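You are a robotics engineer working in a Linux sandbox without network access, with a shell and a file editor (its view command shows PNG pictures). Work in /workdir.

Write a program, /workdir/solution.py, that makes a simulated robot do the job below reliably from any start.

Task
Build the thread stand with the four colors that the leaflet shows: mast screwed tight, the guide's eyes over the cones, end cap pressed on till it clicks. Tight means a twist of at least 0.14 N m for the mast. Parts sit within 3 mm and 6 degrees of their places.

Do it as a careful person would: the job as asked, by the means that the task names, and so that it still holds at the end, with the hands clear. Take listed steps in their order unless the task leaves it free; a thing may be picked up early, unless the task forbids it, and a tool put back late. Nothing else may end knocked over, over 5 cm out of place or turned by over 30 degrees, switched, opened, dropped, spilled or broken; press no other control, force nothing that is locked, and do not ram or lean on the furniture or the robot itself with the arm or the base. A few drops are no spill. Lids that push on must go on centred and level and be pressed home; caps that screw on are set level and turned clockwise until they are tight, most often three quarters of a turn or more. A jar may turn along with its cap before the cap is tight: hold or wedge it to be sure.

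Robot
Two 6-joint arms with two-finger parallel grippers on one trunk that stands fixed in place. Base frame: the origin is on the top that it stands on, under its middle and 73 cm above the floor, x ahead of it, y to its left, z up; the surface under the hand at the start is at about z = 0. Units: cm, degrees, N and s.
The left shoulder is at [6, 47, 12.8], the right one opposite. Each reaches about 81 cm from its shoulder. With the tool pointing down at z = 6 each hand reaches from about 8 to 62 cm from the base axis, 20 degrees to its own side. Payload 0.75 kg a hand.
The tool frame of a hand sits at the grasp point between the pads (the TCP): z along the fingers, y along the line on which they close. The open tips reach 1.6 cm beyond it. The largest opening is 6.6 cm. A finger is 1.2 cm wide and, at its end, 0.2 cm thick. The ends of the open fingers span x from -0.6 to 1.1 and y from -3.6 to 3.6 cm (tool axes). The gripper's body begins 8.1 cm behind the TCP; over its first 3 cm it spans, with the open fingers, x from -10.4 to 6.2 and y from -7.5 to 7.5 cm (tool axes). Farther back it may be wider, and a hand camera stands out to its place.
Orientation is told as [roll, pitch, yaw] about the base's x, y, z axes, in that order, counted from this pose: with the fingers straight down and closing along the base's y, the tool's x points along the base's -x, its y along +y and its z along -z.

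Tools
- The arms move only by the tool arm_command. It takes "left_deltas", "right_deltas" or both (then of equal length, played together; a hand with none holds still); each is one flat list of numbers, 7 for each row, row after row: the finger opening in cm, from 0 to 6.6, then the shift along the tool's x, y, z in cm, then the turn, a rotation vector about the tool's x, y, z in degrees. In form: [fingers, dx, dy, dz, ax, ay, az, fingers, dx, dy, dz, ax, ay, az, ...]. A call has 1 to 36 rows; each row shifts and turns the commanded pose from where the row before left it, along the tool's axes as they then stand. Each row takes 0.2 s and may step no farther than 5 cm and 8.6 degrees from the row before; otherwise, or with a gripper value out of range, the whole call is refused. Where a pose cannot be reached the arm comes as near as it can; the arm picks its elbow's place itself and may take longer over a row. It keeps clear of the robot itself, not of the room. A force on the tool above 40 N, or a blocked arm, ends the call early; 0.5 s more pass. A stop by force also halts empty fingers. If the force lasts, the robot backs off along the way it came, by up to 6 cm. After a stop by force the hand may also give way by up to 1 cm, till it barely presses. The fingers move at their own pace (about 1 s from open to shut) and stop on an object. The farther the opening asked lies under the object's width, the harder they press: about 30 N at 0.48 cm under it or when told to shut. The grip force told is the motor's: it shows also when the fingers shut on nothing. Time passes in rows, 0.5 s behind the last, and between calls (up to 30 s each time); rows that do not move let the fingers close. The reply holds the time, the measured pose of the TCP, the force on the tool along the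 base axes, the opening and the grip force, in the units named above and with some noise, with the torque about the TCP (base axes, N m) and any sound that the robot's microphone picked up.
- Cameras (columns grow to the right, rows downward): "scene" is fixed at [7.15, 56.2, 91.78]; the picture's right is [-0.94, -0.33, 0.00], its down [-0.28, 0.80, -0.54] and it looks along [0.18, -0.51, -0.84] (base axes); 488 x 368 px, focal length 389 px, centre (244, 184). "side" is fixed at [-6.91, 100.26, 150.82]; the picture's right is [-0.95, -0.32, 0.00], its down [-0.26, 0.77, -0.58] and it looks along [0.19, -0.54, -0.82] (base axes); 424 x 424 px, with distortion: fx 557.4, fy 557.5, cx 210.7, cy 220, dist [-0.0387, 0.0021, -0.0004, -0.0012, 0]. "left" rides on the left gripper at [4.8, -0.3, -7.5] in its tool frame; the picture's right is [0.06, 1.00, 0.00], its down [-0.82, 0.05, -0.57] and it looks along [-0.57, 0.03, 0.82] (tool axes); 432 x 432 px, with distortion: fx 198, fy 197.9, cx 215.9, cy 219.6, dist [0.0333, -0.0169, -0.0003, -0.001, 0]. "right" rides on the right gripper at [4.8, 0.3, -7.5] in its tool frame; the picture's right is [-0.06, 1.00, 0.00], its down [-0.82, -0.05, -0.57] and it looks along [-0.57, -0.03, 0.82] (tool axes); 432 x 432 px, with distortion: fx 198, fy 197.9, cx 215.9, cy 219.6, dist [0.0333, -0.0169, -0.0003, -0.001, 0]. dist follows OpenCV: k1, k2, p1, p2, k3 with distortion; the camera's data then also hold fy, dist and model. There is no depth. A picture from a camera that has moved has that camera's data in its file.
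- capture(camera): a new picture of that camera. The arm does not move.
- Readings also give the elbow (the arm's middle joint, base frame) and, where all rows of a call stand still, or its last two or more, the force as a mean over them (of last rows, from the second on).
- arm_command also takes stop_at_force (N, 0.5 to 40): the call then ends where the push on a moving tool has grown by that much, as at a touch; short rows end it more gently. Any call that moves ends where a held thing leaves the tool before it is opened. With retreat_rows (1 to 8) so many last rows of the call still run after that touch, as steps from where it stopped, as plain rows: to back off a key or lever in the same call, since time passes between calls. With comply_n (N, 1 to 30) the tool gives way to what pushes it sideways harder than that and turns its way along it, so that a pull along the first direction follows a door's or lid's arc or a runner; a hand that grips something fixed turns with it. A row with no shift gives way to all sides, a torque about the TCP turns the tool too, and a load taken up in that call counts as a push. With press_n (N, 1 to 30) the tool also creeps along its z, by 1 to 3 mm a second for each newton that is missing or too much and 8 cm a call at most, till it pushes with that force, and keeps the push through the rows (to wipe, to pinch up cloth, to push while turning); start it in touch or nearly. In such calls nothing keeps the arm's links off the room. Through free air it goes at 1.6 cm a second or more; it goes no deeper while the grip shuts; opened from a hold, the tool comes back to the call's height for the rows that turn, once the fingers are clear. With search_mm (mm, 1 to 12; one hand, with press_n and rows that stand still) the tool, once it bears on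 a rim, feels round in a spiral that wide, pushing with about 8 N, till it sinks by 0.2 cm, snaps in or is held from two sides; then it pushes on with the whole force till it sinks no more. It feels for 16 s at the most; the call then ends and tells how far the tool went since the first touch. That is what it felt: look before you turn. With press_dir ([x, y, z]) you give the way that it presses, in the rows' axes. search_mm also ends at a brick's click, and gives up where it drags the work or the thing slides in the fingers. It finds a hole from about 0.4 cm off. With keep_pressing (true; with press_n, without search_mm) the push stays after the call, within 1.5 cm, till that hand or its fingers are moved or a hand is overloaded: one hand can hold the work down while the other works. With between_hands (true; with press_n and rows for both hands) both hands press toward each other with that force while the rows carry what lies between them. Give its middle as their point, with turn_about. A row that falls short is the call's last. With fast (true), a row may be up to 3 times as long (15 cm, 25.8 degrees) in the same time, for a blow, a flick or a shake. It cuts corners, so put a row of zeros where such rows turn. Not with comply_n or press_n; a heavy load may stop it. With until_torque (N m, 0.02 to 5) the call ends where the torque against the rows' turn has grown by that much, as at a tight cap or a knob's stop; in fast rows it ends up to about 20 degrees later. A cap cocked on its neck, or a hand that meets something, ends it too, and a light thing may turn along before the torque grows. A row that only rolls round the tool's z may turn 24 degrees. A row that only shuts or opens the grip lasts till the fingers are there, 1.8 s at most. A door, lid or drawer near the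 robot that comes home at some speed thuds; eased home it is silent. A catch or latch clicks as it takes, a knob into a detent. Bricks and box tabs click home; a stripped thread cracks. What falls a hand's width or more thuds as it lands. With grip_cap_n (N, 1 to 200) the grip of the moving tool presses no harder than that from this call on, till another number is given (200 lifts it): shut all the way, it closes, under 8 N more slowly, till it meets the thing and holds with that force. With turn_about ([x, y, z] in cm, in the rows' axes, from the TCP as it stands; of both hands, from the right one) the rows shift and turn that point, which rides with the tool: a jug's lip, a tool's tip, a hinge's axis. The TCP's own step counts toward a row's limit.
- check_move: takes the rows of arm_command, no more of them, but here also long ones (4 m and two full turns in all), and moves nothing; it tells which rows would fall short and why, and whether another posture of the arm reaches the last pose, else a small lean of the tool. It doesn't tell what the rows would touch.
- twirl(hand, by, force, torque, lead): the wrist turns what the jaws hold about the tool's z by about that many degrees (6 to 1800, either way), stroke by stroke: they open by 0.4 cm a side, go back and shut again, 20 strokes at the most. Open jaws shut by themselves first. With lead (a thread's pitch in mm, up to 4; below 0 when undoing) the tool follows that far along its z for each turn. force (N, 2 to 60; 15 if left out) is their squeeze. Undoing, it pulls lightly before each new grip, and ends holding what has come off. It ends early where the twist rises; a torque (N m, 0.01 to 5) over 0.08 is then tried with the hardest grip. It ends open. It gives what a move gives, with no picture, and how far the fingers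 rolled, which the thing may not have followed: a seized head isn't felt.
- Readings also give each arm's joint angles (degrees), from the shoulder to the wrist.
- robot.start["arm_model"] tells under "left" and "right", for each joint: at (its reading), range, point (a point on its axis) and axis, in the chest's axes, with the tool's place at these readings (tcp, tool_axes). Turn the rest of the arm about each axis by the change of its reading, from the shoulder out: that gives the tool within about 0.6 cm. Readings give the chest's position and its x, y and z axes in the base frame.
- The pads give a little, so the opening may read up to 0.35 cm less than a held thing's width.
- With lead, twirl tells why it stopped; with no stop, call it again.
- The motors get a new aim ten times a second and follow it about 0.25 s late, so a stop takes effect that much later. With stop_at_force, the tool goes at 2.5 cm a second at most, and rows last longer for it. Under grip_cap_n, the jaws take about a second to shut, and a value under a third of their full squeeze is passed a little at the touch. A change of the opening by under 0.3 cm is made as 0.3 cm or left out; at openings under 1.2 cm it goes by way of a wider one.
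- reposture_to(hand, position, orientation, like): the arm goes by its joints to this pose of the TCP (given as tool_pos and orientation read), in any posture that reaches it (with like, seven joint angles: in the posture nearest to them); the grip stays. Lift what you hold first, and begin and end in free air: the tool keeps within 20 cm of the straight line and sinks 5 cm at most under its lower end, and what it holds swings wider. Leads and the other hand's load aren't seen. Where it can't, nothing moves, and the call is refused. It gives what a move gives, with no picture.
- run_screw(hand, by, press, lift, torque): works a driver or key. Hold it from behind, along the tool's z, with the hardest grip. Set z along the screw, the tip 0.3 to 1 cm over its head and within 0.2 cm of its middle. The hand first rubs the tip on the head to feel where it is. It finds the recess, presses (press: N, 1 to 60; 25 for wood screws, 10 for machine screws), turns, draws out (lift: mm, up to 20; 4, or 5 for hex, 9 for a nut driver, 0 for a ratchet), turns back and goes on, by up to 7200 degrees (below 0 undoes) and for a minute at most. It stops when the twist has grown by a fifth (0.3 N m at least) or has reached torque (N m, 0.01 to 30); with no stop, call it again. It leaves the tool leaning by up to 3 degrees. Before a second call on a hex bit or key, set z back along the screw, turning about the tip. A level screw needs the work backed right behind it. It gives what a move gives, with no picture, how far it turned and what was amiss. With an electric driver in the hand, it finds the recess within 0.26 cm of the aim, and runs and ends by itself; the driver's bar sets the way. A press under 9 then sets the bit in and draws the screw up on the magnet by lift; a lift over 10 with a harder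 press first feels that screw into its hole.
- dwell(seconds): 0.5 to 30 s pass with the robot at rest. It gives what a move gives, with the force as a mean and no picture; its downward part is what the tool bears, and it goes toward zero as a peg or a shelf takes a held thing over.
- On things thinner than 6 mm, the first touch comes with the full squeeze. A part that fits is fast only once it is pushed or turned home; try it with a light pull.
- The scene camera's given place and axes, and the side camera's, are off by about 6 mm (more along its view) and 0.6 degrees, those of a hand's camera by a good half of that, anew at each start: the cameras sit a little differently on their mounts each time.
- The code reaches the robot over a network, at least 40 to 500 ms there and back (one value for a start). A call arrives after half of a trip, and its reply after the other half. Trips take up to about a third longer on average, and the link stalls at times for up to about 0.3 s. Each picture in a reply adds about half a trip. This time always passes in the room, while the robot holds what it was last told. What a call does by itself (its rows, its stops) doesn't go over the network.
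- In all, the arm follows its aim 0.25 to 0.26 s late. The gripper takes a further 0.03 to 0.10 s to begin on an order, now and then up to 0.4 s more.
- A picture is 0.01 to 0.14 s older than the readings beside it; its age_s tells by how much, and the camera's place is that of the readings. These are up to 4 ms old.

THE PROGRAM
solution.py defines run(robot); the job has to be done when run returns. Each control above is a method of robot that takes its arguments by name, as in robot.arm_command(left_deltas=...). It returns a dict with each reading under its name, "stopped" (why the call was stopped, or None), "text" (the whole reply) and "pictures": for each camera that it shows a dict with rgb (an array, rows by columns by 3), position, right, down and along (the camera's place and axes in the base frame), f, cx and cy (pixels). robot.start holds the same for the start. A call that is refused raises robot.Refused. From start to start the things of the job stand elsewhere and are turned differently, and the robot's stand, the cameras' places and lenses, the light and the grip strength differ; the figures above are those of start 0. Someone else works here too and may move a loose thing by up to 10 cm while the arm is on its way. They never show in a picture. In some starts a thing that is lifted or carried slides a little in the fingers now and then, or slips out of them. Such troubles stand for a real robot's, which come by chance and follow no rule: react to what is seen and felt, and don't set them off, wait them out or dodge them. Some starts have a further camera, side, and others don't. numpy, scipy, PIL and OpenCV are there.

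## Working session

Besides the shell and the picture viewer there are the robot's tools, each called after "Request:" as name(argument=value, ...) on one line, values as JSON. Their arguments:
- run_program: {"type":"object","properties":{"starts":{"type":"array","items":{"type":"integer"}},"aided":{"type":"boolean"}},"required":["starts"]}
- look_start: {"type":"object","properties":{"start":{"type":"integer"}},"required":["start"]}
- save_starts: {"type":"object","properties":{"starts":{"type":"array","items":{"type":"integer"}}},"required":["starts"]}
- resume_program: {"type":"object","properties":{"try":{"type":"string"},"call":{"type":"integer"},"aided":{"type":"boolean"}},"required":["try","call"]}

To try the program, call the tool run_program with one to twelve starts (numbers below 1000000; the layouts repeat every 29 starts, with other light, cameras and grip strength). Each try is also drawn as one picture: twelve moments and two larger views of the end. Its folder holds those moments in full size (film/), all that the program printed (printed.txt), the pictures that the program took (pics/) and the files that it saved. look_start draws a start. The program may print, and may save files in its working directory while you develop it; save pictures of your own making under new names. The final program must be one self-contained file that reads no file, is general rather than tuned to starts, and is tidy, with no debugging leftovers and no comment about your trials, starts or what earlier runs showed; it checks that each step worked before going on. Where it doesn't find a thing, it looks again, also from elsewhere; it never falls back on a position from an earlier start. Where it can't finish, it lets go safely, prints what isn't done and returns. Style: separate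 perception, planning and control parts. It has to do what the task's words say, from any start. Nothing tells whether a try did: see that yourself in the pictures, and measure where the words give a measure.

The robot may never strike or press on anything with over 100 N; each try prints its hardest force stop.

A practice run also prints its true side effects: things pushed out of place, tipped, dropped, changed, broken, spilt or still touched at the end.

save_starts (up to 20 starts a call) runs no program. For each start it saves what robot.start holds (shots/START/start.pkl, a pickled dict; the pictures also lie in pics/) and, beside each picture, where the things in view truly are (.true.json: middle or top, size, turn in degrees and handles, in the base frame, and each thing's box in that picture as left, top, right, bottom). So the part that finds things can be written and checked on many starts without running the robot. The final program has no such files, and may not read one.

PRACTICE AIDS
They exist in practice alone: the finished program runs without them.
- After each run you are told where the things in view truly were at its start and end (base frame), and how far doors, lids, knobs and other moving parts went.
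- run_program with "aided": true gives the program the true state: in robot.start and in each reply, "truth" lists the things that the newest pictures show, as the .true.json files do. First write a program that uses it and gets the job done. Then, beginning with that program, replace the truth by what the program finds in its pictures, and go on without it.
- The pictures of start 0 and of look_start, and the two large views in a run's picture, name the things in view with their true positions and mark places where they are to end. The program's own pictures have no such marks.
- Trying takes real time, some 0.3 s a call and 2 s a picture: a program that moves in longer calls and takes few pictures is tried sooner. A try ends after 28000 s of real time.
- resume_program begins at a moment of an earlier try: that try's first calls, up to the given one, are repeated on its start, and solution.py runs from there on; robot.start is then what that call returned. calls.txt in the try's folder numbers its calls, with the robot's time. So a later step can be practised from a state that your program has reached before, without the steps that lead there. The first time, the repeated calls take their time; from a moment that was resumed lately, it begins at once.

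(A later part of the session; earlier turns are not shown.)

View /workdir/v/m.png

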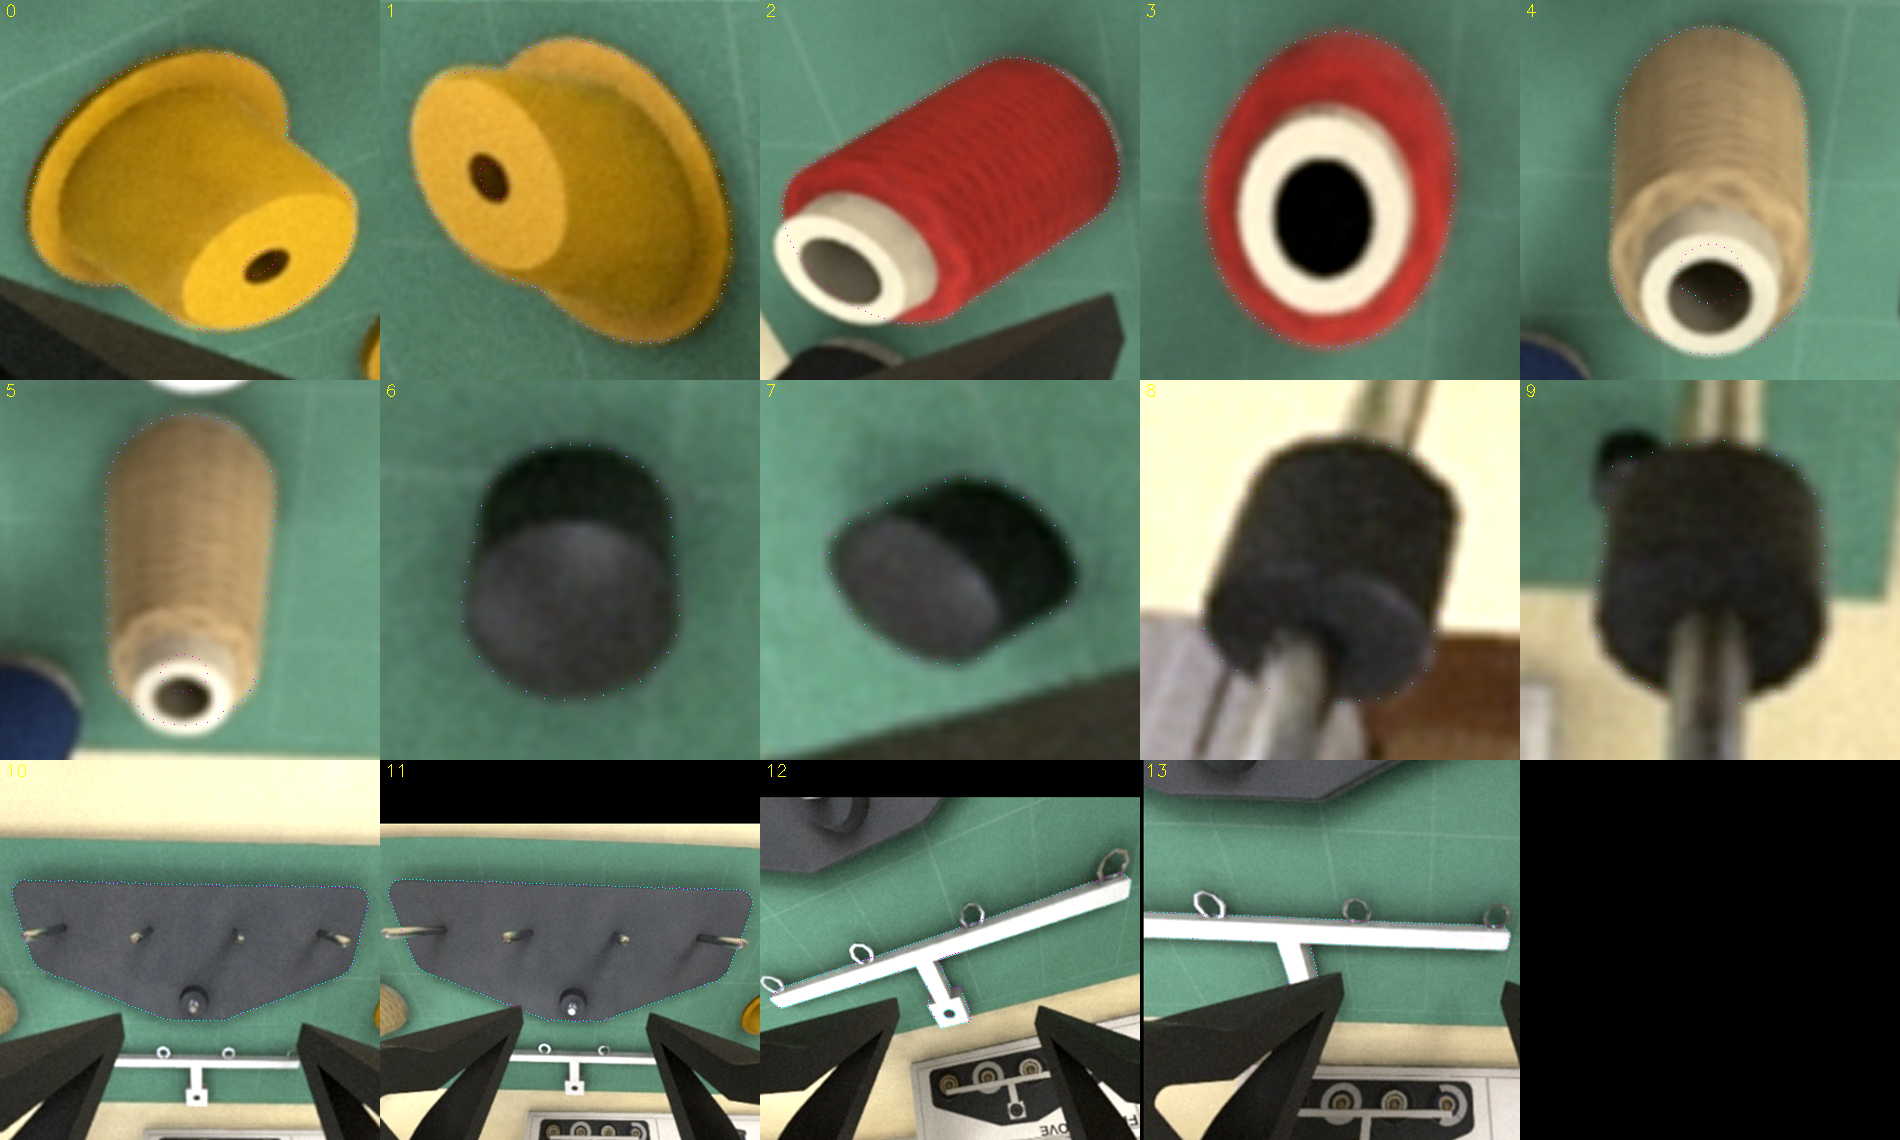

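```bash
cd /workdir && ls . src dev runs && wc -l src/*.py dev/*.py && cat src/00_head.py src/10_geometry.py src/20_models.py
```

```text
.:
dev
pics
runs
shots
solution.py
src
start0
v

dev:
S.py
board.py
build.py
geo.py
grid.py
gridfit.py
kin.py
leaf0.py
mont.py
poses.pkl
probe_lib.py
shapefit.py
showcaps.py
t1.py
t10.py
t2.py
t3.py
t4.py
t5.py
t6.py
t7.py
t8.py
t9.py
truth.py

runs:
003_start0
004_start12
004_start18
005_start18
006_start18

src:
00_head.py
10_geometry.py
20_models.py
30_camera.py
40_fit.py
    9 src/00_head.py
  145 src/10_geometry.py
   30 src/20_models.py
  342 src/30_camera.py
   80 src/40_fit.py
   24 dev/S.py
   66 dev/board.py
    5 dev/build.py
   32 dev/geo.py
   17 dev/grid.py
   28 dev/gridfit.py
   20 dev/kin.py
    7 dev/leaf0.py
   13 dev/mont.py
   31 dev/probe_lib.py
   59 dev/shapefit.py
    6 dev/showcaps.py
   12 dev/t1.py
   31 dev/t10.py
   23 dev/t2.py
   32 dev/t3.py
   34 dev/t4.py
   64 dev/t5.py
   23 dev/t6.py
   20 dev/t7.py
   10 dev/t8.py
   18 dev/t9.py
   21 dev/truth.py
 1202 total
"""Builds the four-cone thread stand that the leaflet shows."""
import copy

import cv2
import numpy as np
from scipy import ndimage
from scipy.spatial.transform import Rotation


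# ======================================================================================
# Geometry
# ======================================================================================
UP = np.array([0.0, 0.0, 1.0])
TOOL_DOWN = np.diag([-1.0, 1.0, -1.0])


def unit(v):
    v = np.asarray(v, float)
    return v / np.maximum(np.linalg.norm(v, axis=-1, keepdims=True), 1e-12)


def cross(a, b):
    return np.stack([a[..., 1] * b[..., 2] - a[..., 2] * b[..., 1],
                     a[..., 2] * b[..., 0] - a[..., 0] * b[..., 2],
                     a[..., 0] * b[..., 1] - a[..., 1] * b[..., 0]], -1)


def rot(vector):
    """Rotation matrix of a rotation vector in degrees."""
    return cv2.Rodrigues(np.radians(np.asarray(vector, float)))[0]


def rotvec(matrix):
    """Rotation vector, in degrees, of a rotation matrix."""
    return np.degrees(Rotation.from_matrix(matrix).as_rotvec())


def angle_between(a, b):
    return float(np.degrees(np.arctan2(np.linalg.norm(cross(a, b)), np.dot(a, b))))


def swing(a, b):
    """The smallest rotation that takes direction a to direction b."""
    axis = cross(unit(a), unit(b))
    if np.linalg.norm(axis) < 1e-9:
        axis = cross(unit(a), unit([0.6, 0.8, 0.1]))
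    return rot(unit(axis) * angle_between(a, b))


def heading(v):
    return float(np.degrees(np.arctan2(v[1], v[0])))


def wrap(angle):
    return (angle + 180.0) % 360.0 - 180.0


def flat_distance(a, b):
    return float(np.hypot(a[0] - b[0], a[1] - b[1]))


class Pose:
    """A rigid transform: position p (cm) and axes R (columns)."""

    def __init__(self, p=(0.0, 0.0, 0.0), R=None):
        self.p = np.array(p, float)
        self.R = np.eye(3) if R is None else np.array(R, float)

    def __matmul__(self, other):
        return Pose(self.p + self.R @ other.p, self.R @ other.R)

    def __call__(self, points):
        return np.asarray(points, float) @ self.R.T + self.p

    def inverse(self):
        return Pose(-self.R.T @ self.p, self.R.T)

    def local(self, points):
        return (np.asarray(points, float) - self.p) @ self.R

    def shifted(self, shift):
        return Pose(self.p + shift, self.R)

    def raised(self, height):
        return Pose(self.p + UP * height, self.R)

    def turned(self, vector, about=None):
        """Turned by a rotation vector (base axes) about a point, by default its own."""
        about = self.p if about is None else about
        turn = rot(vector)
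        return Pose(about + turn @ (self.p - about), turn @ self.R)

    def toward(self, other, share):
        return Pose(self.p + share * (other.p - self.p), self.R @ rot(share * rotvec(self.R.T @ other.R)))

    @property
    def axis(self):
        return self.R[:, 2]

    @property
    def tilt(self):
        return angle_between(self.axis, UP)

    @property
    def yaw(self):
        return heading(self.R[:, 0])


def flat_pose(x, y, z, yaw=0.0):
    return Pose((x, y, z), rot(UP * yaw))


def tool_pose(position, yaw, lean=0.0):
    """Fingers down, leaning by `lean` degrees toward the direction `yaw`."""
    return Pose(position, rot(UP * yaw) @ rot([0.0, -lean, 0.0]) @ TOOL_DOWN)


class Chain:
    """Kinematics of one arm in the frame of its readings."""
    JOINTS = [0, 1, 3, 4, 5, 6]

    def __init__(self, start, hand):
        model = start["arm_model"][hand]
        chest = Pose(start["chest position"], np.array(start["chest axes"]).T)
        self.home = np.array(model["at"])[self.JOINTS]
        self.limits = np.array(model["range"])[self.JOINTS]
        self.points = chest(np.array(model["point"])[self.JOINTS])
        self.axes = unit(np.array(model["axis"])[self.JOINTS] @ chest.R.T)
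        u, _, vt = np.linalg.svd(np.array(model["tool_axes"]).T)
        self.tool = chest @ Pose(model["tcp"], u @ vt)
        self.shoulder = self.points[1]
        self.reach = (np.linalg.norm(self.points[2] - self.points[1])
                      + np.linalg.norm(self.points[4] - self.points[2]))
        self.wrist = self.tool.local(self.points[4])

    @staticmethod
    def screws(axes, points, angles):
        """The motion made by turning about each axis in turn, and the axes as it leaves them."""
        R, p = np.eye(3), np.zeros(3)
        new_axes, new_points = np.empty((6, 3)), np.empty((6, 3))
        for j in range(6):
            new_axes[j], new_points[j] = R @ axes[j], R @ points[j] + p
            turn = rot(axes[j] * angles[j])
            p, R = p + R @ (points[j] - turn @ points[j]), R @ turn
        return Pose(p, R), new_axes, new_points

    def forward(self, q):
        motion, axes, points = self.screws(self.axes, self.points, q - self.home)
        return motion @ self.tool, axes, points

    @staticmethod
    def jacobian(axes, points, point):
        """Turn (degrees) and shift (cm) of a point on the tool for a degree of each joint."""
        return np.vstack([axes.T, np.radians(cross(axes, point - points)).T])
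# ======================================================================================
# What the parts and the hands look like (cm, in each one's own frame)
# ======================================================================================
def ring(radius, z, x=0.0, y=0.0, count=40):
    angles = np.arange(count) * 2 * np.pi / count
    return np.stack([x + radius * np.cos(angles), y + radius * np.sin(angles), np.full(count, z)], 1)


def lathe(*profile, x=0.0, y=0.0):
    """Points of a convex body of revolution, from (radius, z) pairs."""
    return np.vstack([ring(radius, z, x, y) for radius, z in profile])


def block(xs, ys, zs):
    return np.array([(x, y, z) for x in xs for y in ys for z in zs], float)


class Shape:
    """Convex pieces, and holes (rim, the way it faces) that show in pictures."""

    def __init__(self, pieces, holes=()):
        self.pieces = pieces
        self.holes = [(rim, np.array(facing, float)) for rim, facing in holes]


def finger_pieces(opening):
    """The two fingers in the tool's frame."""
    sections = [(1.7, -0.65, 0.65, 0.25), (-1.5, -0.95, 1.2, 1.3), (-4.5, -1.5, 1.9, 2.8), (-8.1, -2.0, 2.4, 4.2)]
    return [np.vstack([block((x0, x1), side * (opening / 2 + np.array([0.0, thick])), (z,))
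                       for z, x0, x1, thick in sections]) for side in (-1, 1)]
```

```bash
cd /workdir && cat src/30_camera.py src/40_fit.py
```

```text
# ======================================================================================
# Perception: pictures and self-calibration
# ======================================================================================
BOARD_TOP = 0.9
BOARD_HALF = np.array([13.5, 45.0])
BOARD_COLOUR = np.array([76.0, 112.0, 93.0])
BOARD_GRID = 5.08
BOARD_GRID_ORIGIN = np.array([2.16, 2.54])

# Balanced colour, how far its hue strays, and how much darker and lighter it gets (log scale).
MATERIALS = {
    "board": ((70, 104, 86), 0.07, 0.4, 0.2),
    "table": ((171, 163, 132), 0.04, 0.3, 0.2),
    "yellow": ((142, 109, 26), 0.25, 0.4, 0.3),
    "beige": ((134, 115, 82), 0.06, 0.3, 0.25),
    "red": ((111, 32, 26), 0.2, 0.4, 0.4),
    "blue": ((32, 44, 71), 0.12, 0.4, 0.3),
    "white": ((165, 163, 156), 0.05, 0.25, 0.4),
    "slate": ((60, 61, 63), 0.05, 0.25, 0.25),
    "black": ((28, 28, 27), 0.08, 0.8, 0.2),
}


def sample(image, uv):
    """Bilinear look-up of an image at an array of pixel positions."""
    flat = np.asarray(uv, np.float32).reshape(-1, 2)
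    count = len(flat)
    flat = np.vstack([flat, np.zeros((256 - count % 256, 2), np.float32)]).reshape(-1, 256, 2)
    values = cv2.remap(image, flat, None, cv2.INTER_LINEAR, borderMode=cv2.BORDER_REPLICATE)
    return values.reshape((-1,) + image.shape[2:])[:count].reshape(np.shape(uv)[:-1] + image.shape[2:])


def blur(image, sigma):
    return cv2.GaussianBlur(image, (0, 0), sigma)


def grow(mask, pixels):
    """A mask grown by so many pixels, or shrunk if the number is negative."""
    kernel = cv2.getStructuringElement(cv2.MORPH_ELLIPSE, (2 * abs(pixels) + 1,) * 2)
    return (cv2.dilate if pixels > 0 else cv2.erode)(mask.astype(np.uint8), kernel) > 0


def peak_offsets(score, offsets, curve=None):
    """For each row, where the score peaks (between samples) and how high."""
    curve = score if curve is None else curve
    k = np.clip(score.argmax(1), 1, score.shape[1] - 2)
    i = np.arange(len(k))
    a, b, c = curve[i, k - 1], curve[i, k], curve[i, k + 1]
    fine = np.clip(0.5 * (a - c) / np.minimum(a - 2 * b + c, -1e-9), -1, 1)
    return offsets[k] + fine * (offsets[1] - offsets[0]), score[i, k]


def material_odds(colour):
    """Likelihood of each material for balanced colours (an array that ends in r, g, b)."""
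    logs = np.log(np.asarray(colour, np.float32) + 10)
    redness, blueness = logs[..., 0] - logs[..., 1], logs[..., 2] - logs[..., 1]
    light = logs.mean(-1)
    odds = {}
    for name, (rgb, hue_spread, darker, lighter) in MATERIALS.items():
        r, g, b = (float(v) for v in np.log(np.array(rgb) + 10.0))
        off = light - (r + g + b) / 3
        cost = (((redness - (r - g)) ** 2 + (blueness - (b - g)) ** 2) / hue_spread ** 2
                + np.where(off < 0, off / darker, off / lighter) ** 2)
        odds[name] = (1 + cost / 5) ** -4 / (hue_spread * 10)
    total = sum(odds.values()) + 1e-4
    return {name: value / total for name, value in odds.items()}


class View:
    """One picture with its lens and its place. `pose` is the best estimate of the true place."""

    def __init__(self, picture, hand=None, q=None, opening=None):
        self.rgb = np.asarray(picture["rgb"]).astype(np.float32)
        u, _, vt = np.linalg.svd(np.array([picture["right"], picture["down"], picture["along"]], float).T)
        self.read = self.pose = Pose(picture["position"], u @ vt)
        self.focal = np.array([picture["f"], picture.get("fy", picture["f"])], float)
        self.centre = np.array([picture["cx"], picture["cy"]], float) - 0.5
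        self.dist = np.array(picture.get("dist", np.zeros(5)), float)
        self.size = np.array(self.rgb.shape[1::-1])
        self.hand, self.q, self.opening = hand, q, opening
        self.tool = None
        self.cache = {}

    def _distort(self, xy):
        k1, k2, p1, p2, k3 = self.dist
        x, y = xy[..., 0], xy[..., 1]
        r2 = np.minimum(x * x + y * y, 2.8)
        k = 1 + r2 * (k1 + r2 * (k2 + r2 * k3))
        return np.stack([x * k + 2 * p1 * x * y + p2 * (r2 + 2 * x * x),
                         y * k + p1 * (r2 + 2 * y * y) + 2 * p2 * x * y], -1)

    def project(self, points):
        """Pixel positions of points; those behind the camera land far outside the picture."""
        local = self.pose.local(points)
        depth = local[..., 2:]
        uv = self._distort(local[..., :2] / np.maximum(depth, 0.5)) * self.focal + self.centre
        return np.where(depth > 0.5, np.clip(uv, -2000, 2000), -2000.0)

    def lens_rays(self, uv):
        seen = (np.asarray(uv, float) - self.centre) / self.focal
        xy = seen
        for _ in range(4):
            xy = xy + seen - self._distort(xy)
        return np.concatenate([xy, np.ones_like(xy[..., :1])], -1)

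    def rays(self, uv):
        return self.lens_rays(uv) @ self.pose.R.T

    def on_level(self, uv, z):
        rays = self.rays(uv)
        return self.pose.p + rays * ((z - self.pose.p[2]) / np.minimum(rays[..., 2:], -1e-3))

    def inside(self, uv, margin=1.0):
        return ((uv >= margin) & (uv <= self.size - 1 - margin)).all(-1)

    def green(self):
        if "green" not in self.cache:
            r, g, b = np.moveaxis(blur(self.rgb, 0.8) + 2, -1, 0)
            self.cache["green"] = grow(grow((g > 1.15 * r) & (g > 1.05 * b) & (g > 18), -1), 1)
        return self.cache["green"]

    def balance(self, gains):
        """Takes out exposure and colour cast by the board's green, or else with the gains given."""
        bare = grow(self.green(), -2)
        if bare.sum() > 1500:
            pixels = self.rgb[bare]
            lit = pixels[pixels[:, 1] >= np.percentile(pixels[:, 1], 40)]
            gains = BOARD_COLOUR / np.median(lit, axis=0)
        self.colour = (self.rgb * gains).astype(np.float32)
        return gains

    def tone(self):
        """The picture on a scale in which equal steps are about equally telling."""
        if "tone" not in self.cache:
            level = self.colour.mean(2, keepdims=True)
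            self.cache["tone"] = (0.5 * self.colour + 1.5 * (self.colour - level)) / 60.0
        return self.cache["tone"]

    def share(self, *materials):
        """For each pixel, how likely it shows one of these materials."""
        if "materials" not in self.cache:
            self.cache["materials"] = material_odds(blur(self.colour, 0.7))
        return sum(self.cache["materials"][name] for name in materials)


def board_rim_points(view):
    """Pixels where the green board meets the bare table, with their outward normals."""
    green = view.green()
    if green.sum() < 200:
        return np.zeros((0, 2)), np.zeros((0, 2))
    r, g, b = np.moveaxis(blur(view.rgb, 0.8) + 2, -1, 0)
    table = (r > 0.9 * g) & (r < 1.35 * g) & (b < 0.85 * g) & (b > 0.45 * g) & (g > 1.1 * np.median(g[green]))
    soft = blur(green.astype(np.float32), 2.0)
    v, u = (index[::3] for index in np.nonzero(green & ~grow(green, -1)))
    uv = np.stack([u, v], 1).astype(float)
    normal = -unit(np.stack([cv2.Sobel(soft, cv2.CV_32F, 1, 0)[v, u], cv2.Sobel(soft, cv2.CV_32F, 0, 1)[v, u]], 1))

    def across(image, offsets):
        return sample(image.astype(np.float32), uv[:, None] + normal[:, None] * np.array(offsets)[:, None])

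    keep = ((across(table, [4, 6, 8, 11]).mean(1) > 0.7) & (across(green, [-2, -4]).mean(1) > 0.7)
            & view.inside(uv, 5))
    offsets = np.arange(-3, 3.01, 0.5)
    profile = across(blur(view.rgb[..., 0], 0.7), offsets)
    shift, _ = peak_offsets(profile[:, 2:] - profile[:, :-2], offsets[1:-1])
    return (uv + normal * shift[:, None])[keep], normal[keep]


def board_grid_points(view, board, reach):
    """Pixels on the board's printed grid near where it is expected: (pixels, axis, coordinate)."""
    pieces = []
    for axis in (0, 1):
        lines = BOARD_GRID_ORIGIN[axis] + BOARD_GRID * np.arange(-10, 10)
        along = np.arange(1.75 - BOARD_HALF[1 - axis], BOARD_HALF[1 - axis] - 1.2, 2.5)
        for line in lines[np.abs(lines) < BOARD_HALF[axis] - 0.8]:
            pieces += [(line, s, 0, 0) if axis == 0 else (s, line, 0, 1) for s in along]
    pieces = np.array(pieces)
    middle = board(pieces[:, :3])
    near = view.inside(view.project(middle), 8) & (np.linalg.norm(middle - view.pose.p, axis=1) < 44)
    pieces, middle = pieces[near], middle[near]
    axis = pieces[:, 3].astype(int)
    if len(pieces) == 0:
        return np.zeros((0, 2)), axis, np.zeros(0)
    line = view.project(middle[:, None] + board.R.T[1 - axis][:, None] * np.linspace(-1.2, 1.2, 17)[:, None])
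    normal = unit(line[:, -1] - line[:, 0]) @ np.array([[0.0, 1.0], [-1.0, 0.0]])
    offsets = np.arange(-reach - 3, reach + 3.01, 0.5)
    uv = line[:, None] + normal[:, None, None] * offsets[:, None, None]
    light = ndimage.gaussian_filter1d(sample(np.log(view.rgb.sum(2) + 12), uv).mean(2), 1.0, axis=1)
    bare = (sample(grow(view.green(), -1).astype(np.float32), uv) * view.inside(uv)).min(2)
    mid = light[:, 5:-5]
    ridge = mid - (light[:, 2:-8] + light[:, 8:-2]) / 2
    score = np.minimum(1.5 * ridge, 2 * np.minimum(mid - light[:, :-10], mid - light[:, 10:]))
    score *= ndimage.minimum_filter1d(bare, 11, axis=1)[:, 5:-5] > 0.5
    shift, strength = peak_offsets(score, offsets[5:-5], ridge)
    keep = (strength > 0.012) & (np.abs(shift) < reach)
    return ((line[:, 8] + normal * shift[:, None])[keep], axis[keep], pieces[np.arange(len(axis)), axis][keep])


class Calibration:
    """Estimates each arm's joint offsets, sag and camera mount, and the board's place, from the
    board's rim and grid in the hand cameras' pictures."""
    ARM_MEAN = np.r_[np.zeros(12), 0.05, -0.35, -0.4, np.zeros(3)]
    ARM_SPREAD = np.r_[1.0, 0.8, 0.8, 2.5, 2.0, 3.5, [0.35] * 3, 0.35, 0.35, 0.5, 0.06, 0.15, 0.25, [0.08] * 3]
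    PICTURE_SPREAD = np.r_[[0.05] * 3, [0.03] * 3]
    SIZE = len(ARM_MEAN)

    def __init__(self, chains):
        self.chains = chains
        self.slot = {hand: slice(i * self.SIZE, (i + 1) * self.SIZE) for i, hand in enumerate(chains)}
        self.x = np.r_[self.ARM_MEAN, self.ARM_MEAN, np.zeros(3)]
        self.mean = self.x.copy()
        self.info = np.diag(np.r_[self.ARM_SPREAD, self.ARM_SPREAD, 10.0, 10.0, 10.0] ** -2.0)

    @property
    def board(self):
        return flat_pose(self.x[-3], self.x[-2], BOARD_TOP, self.x[-1])

    def _terms(self, hand, q):
        """The motion from read to true places at this posture, and what it is made of."""
        tool, axes, points = self.chains[hand].forward(q)
        masses = [((points[1] + points[2]) / 2, 0.08), ((points[2] + points[4]) / 2, 0.07), (tool([-1, 0, -11]), 0.08)]
        load = np.zeros((6, 3))
        for k, j in enumerate((1, 2, 4)):
            load[j, k] = sum(m * cross(at - points[j], -UP) @ axes[j] for at, m in masses[k:])
        x = self.x[self.slot[hand]]
        error = Chain.screws(axes, points, x[:6] + load @ x[12:15])[0].shifted(x[15:18])
        return error, tool, axes, points, load

    def error(self, hand, q):
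        return self._terms(hand, q)[0]

    def _predict(self, view):
        """Sets the view's place from the model; returns how its place on the board varies with x."""
        error, tool, axes, points, load = self._terms(view.hand, view.q)
        x = self.x[self.slot[view.hand]]
        view.pose = error @ view.read.turned(tool.R @ x[6:9]).shifted(tool.R @ x[9:12])
        view.tool = error @ view.read_tool
        joints = Chain.jacobian(axes, points, view.read.p)
        basis = np.zeros((6, len(self.x)))
        basis[:, self.slot[view.hand]] = np.hstack([joints, np.kron(np.eye(2), tool.R), joints @ load, np.eye(6)[:, 3:]])
        basis[3, -3] = basis[4, -2] = -1.0
        basis[:, -1:] = -Chain.jacobian(UP[None], self.board.p[None], view.pose.p)
        return basis

    def _lines(self, view, uv, axis, value):
        """Misfit in pixels of points that should lie on lines of the board, and its derivatives."""
        board = self.board
        rays = view.rays(uv)
        arm = rays * ((BOARD_TOP - view.pose.p[2]) / np.minimum(rays[:, 2:], -1e-3))
        normal = board.R.T[axis]
        slope = normal - UP * (np.sum(normal * rays, 1) / np.minimum(rays[:, 2], -1e-3))[:, None]
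        pixel = np.linalg.norm((slope @ view.pose.R)[:, :2], axis=1) * (arm @ view.pose.axis) / view.focal[0]
        misfit = np.sum((view.pose.p + arm - board.p) * normal, 1) - value
        return misfit / pixel, np.hstack([np.radians(cross(arm, slope)), slope]) / pixel[:, None]

    def _evidence(self, view, scale, grid_reach):
        """Normal equations for the view's place from the rim and the grid, and the share that fits."""
        if "rim" not in view.cache:
            view.cache["rim"] = board_rim_points(view)
        uv, normal = view.cache["rim"]
        at = self.board.local(view.on_level(uv, BOARD_TOP))
        out = self.board.local(view.on_level(uv + normal, BOARD_TOP)) - at
        axis = (np.abs(out[:, 1]) > np.abs(out[:, 0])).astype(int)
        i = np.arange(len(uv))
        value = np.sign(out[i, axis]) * (BOARD_HALF[axis] - 0.04)
        keep = (np.abs(at[i, axis] - value) < 7) & (np.linalg.norm(self.board(at) - view.pose.p, axis=1) < 60)
        sets = [(uv[keep], axis[keep], value[keep], 0.9)]
        if grid_reach:
            view.cache["grid"] = board_grid_points(view, self.board, grid_reach)
        if "grid" in view.cache:
            sets.append(view.cache["grid"] + (0.3,))
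        H, g, misfits = np.zeros((6, 6)), np.zeros(6), []
        for uv, axis, value, noise in sets:
            misfit, slope = self._lines(view, uv, axis, value)
            weight = 1 / (1 + (misfit / scale) ** 2) ** 2 / max(noise, scale) ** 2
            H += slope.T @ (slope * weight[:, None])
            g += slope.T @ (misfit * weight)
            misfits.append(np.abs(misfit))
        view.misfit = np.concatenate(misfits)
        return H, g

    def _step(self, views, scale, grid_reach=0):
        """One Gauss-Newton step; returns the information that the views and the prior hold."""
        info, pull = self.info.copy(), self.info @ (self.x - self.mean)
        for view in views:
            basis = self._predict(view)
            H, g = self._evidence(view, scale, grid_reach)
            soften = np.linalg.inv(np.eye(6) + H * self.PICTURE_SPREAD ** 2)
            info += basis.T @ soften @ H @ basis
            pull += basis.T @ soften @ g
        self.x = self.x - np.linalg.solve(info, pull)
        return info

    def _polish(self, view):
        self._predict(view)
        H, g = self._evidence(view, 0.6, 0)
        step = -np.linalg.solve(H + np.diag(self.PICTURE_SPREAD ** -2.0), g)
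        nudge = view.pose.turned(step[:3]).shifted(step[3:]) @ view.pose.inverse()
        view.pose, view.tool = nudge @ view.pose, nudge @ view.tool

    def _seed_board(self, views):
        points = []
        for view in views:
            self._predict(view)
            v, u = np.nonzero(grow(view.green(), -3)[::4, ::4])
            found = view.on_level(np.stack([u, v], 1) * 4.0, BOARD_TOP)
            points.append(found[np.linalg.norm(found - view.pose.p, axis=1) < 55, :2])
        cells = np.unique(np.round(np.vstack(points)), axis=0)
        if len(cells) < 300:
            raise Trouble("the work board is not in sight")
        along = np.linalg.svd(cells - cells.mean(0), full_matrices=False)[2][0]
        frame = flat_pose(0, 0, 0, heading(along * np.sign(along[1])) - 90)
        low, high = np.percentile(cells @ frame.R[:2, :2], [1, 99], axis=0)
        self.x[-3:] = self.mean[-3:] = np.r_[frame.R[:2, :2] @ (low + high) / 2, frame.yaw]

    def solve(self, views):
        """Calibrates from scratch on a set of views; returns their median misfit in pixels."""
        self.__init__(self.chains)
        self._seed_board(views)
        for view in views:
            view.cache.pop("grid", None)
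        for scale, reach in ((40, 0), (20, 0), (10, 0), (5, 0), (3, 0), (1.5, 0), (2, 4), (1, 0), (0.7, 2), (0.6, 0)):
            info = self._step(views, scale, reach)
        self.info, self.mean = info, self.x.copy()
        for view in views:
            self._polish(view)
        return float(np.median(np.concatenate([view.misfit for view in views])))

    def add(self, view):
        """Places one more view and learns from it. A board that has slid is found again."""
        self._predict(view)
        self._evidence(view, 1.0, 0)
        if len(view.misfit) > 25 and np.percentile(view.misfit, 30) > 1.5:
            spread = np.linalg.inv(self.info)
            spread[-3:, -3:] += np.eye(3) * 4.0
            self.info = np.linalg.inv(spread)
            for scale in (12, 6, 3):
                self._step([view], scale)
        for scale, reach in ((1.5, 3), (0.8, 0), (0.6, 0)):
            info = self._step([view], scale, reach)
        self.info, self.mean = info, self.x.copy()
        self._polish(view)
# ======================================================================================
# Perception: fitting shapes to pictures
# ======================================================================================
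def hulls_of(view, pieces):
    """Outlines of convex pieces in the undistorted picture: (corners, their points in space)."""
    found = []
    for points in pieces:
        local = view.pose.local(points)
        ahead = local[:, 2] > 0.7
        if ahead.sum() >= 3:
            xy = local[ahead, :2] / local[ahead, 2:] * view.focal[0]
            order = cv2.convexHull(xy.astype(np.float32), returnPoints=False)[:, 0]
            if len(order) >= 3:
                found.append((xy[order], points[ahead][order]))
    return found


def covered(xy, corners, margin):
    """Which points lie in a convex outline grown by a margin (pixels)."""
    hit = ((xy > corners.min(0) - margin - 1) & (xy < corners.max(0) + margin + 1)).all(1)
    if hit.any():
        out = unit(np.roll(corners, -1, 0) - corners) @ np.array([[0.0, -1.0], [1.0, 0.0]])
        hit[hit] = (xy[hit] @ out.T - np.sum(corners * out, 1)).max(1) < margin
    return hit


def finger_hulls(view):
    if view.hand is None:
        return []
    if "fingers" not in view.cache:
        view.cache["fingers"] = hulls_of(view, [view.tool(p) for p in finger_pieces(view.opening)])
    return view.cache["fingers"]


def contour(view, shape, pose, blockers=(), spacing=2.5):
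    """Points along a shape's visible outline and holes: (own points, picture normals, is a hole)."""
    hulls = hulls_of(view, [pose(piece) for piece in shape.pieces])
    loops = [(hull, 1.0) for hull in hulls]
    for ring, facing in shape.holes:
        if (pose.R @ facing) @ unit(view.pose.p - pose(ring.mean(0))) > 0.3:
            loops += [(hull, -1.0) for hull in hulls_of(view, [pose(ring)])]
    points, normals, holes = [np.zeros((0, 3))], [np.zeros((0, 2))], [np.zeros(0, bool)]
    for (corners, space), side in loops:
        corners, space = np.vstack([corners, corners[:1]]), np.vstack([space, space[:1]])
        length = np.r_[0, np.cumsum(np.minimum(np.linalg.norm(np.diff(corners, axis=0), axis=1), 400))]
        count = int(np.clip(length[-1] / spacing, 16, 240))
        at = np.interp((np.arange(count) + 0.5) * length[-1] / count, length, np.arange(len(length)))
        edge = np.minimum(at.astype(int), len(corners) - 2)
        along = space[edge + 1] - space[edge]
        found = space[edge] + along * (at - edge)[:, None]
        uv = view.project(found)
        normal = side * unit(view.project(found + 0.01 * unit(along)) - uv) @ np.array([[0.0, -1.0], [1.0, 0.0]])
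        local = view.pose.local(found)
        xy = local[:, :2] / local[:, 2:] * view.focal[0]
        keep = view.inside(uv, 4)
        if side > 0:
            for other, other_space in hulls:
                if other_space is not None and len(hulls) > 1:
                    keep &= ~covered(xy + normal, other, 0.0)
        for other, _ in blockers:
            keep &= ~covered(xy, other, 3.0)
        points.append(found[keep])
        normals.append(normal[keep])
        holes.append(np.full(keep.sum(), side < 0))
    return pose.local(np.vstack(points)), np.vstack(normals), np.concatenate(holes)


def find_edges(view, uv, normal, inside, reach):
    """Along each normal, the colour step that leaves the region `inside`: (offset, quality)."""
    offsets = np.arange(-reach - 3, reach + 3.01, 0.5)
    tangent = normal @ np.array([[0.0, 1.0], [-1.0, 0.0]])
    lines = uv[:, None, None] + normal[:, None, None] * offsets[:, None, None] + tangent[:, None, None] * np.array([[-1.0], [0.0], [1.0]])
    colour = ndimage.gaussian_filter1d(sample(view.tone(), lines).mean(2), 1.2, axis=1)
    step = np.linalg.norm(colour[:, 7:-3] - colour[:, 3:-7], axis=2)
    member = sample(inside, lines).mean(2)
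    score = np.sqrt(step) * np.maximum(member[:, :-10] + member[:, 1:-9] - member[:, 10:] - member[:, 9:-1], 0) / 2
    score *= (step >= np.roll(step, 1, 1)) & (step >= np.roll(step, -1, 1))
    score *= 1 / (1 + (offsets[5:-5] / (1.5 * reach)) ** 2)
    shift, strength = peak_offsets(score, offsets[5:-5], step)
    return shift, np.clip(strength / 0.25, 0, 1) ** 2 * view.inside(uv + normal * shift[:, None], 3)
```

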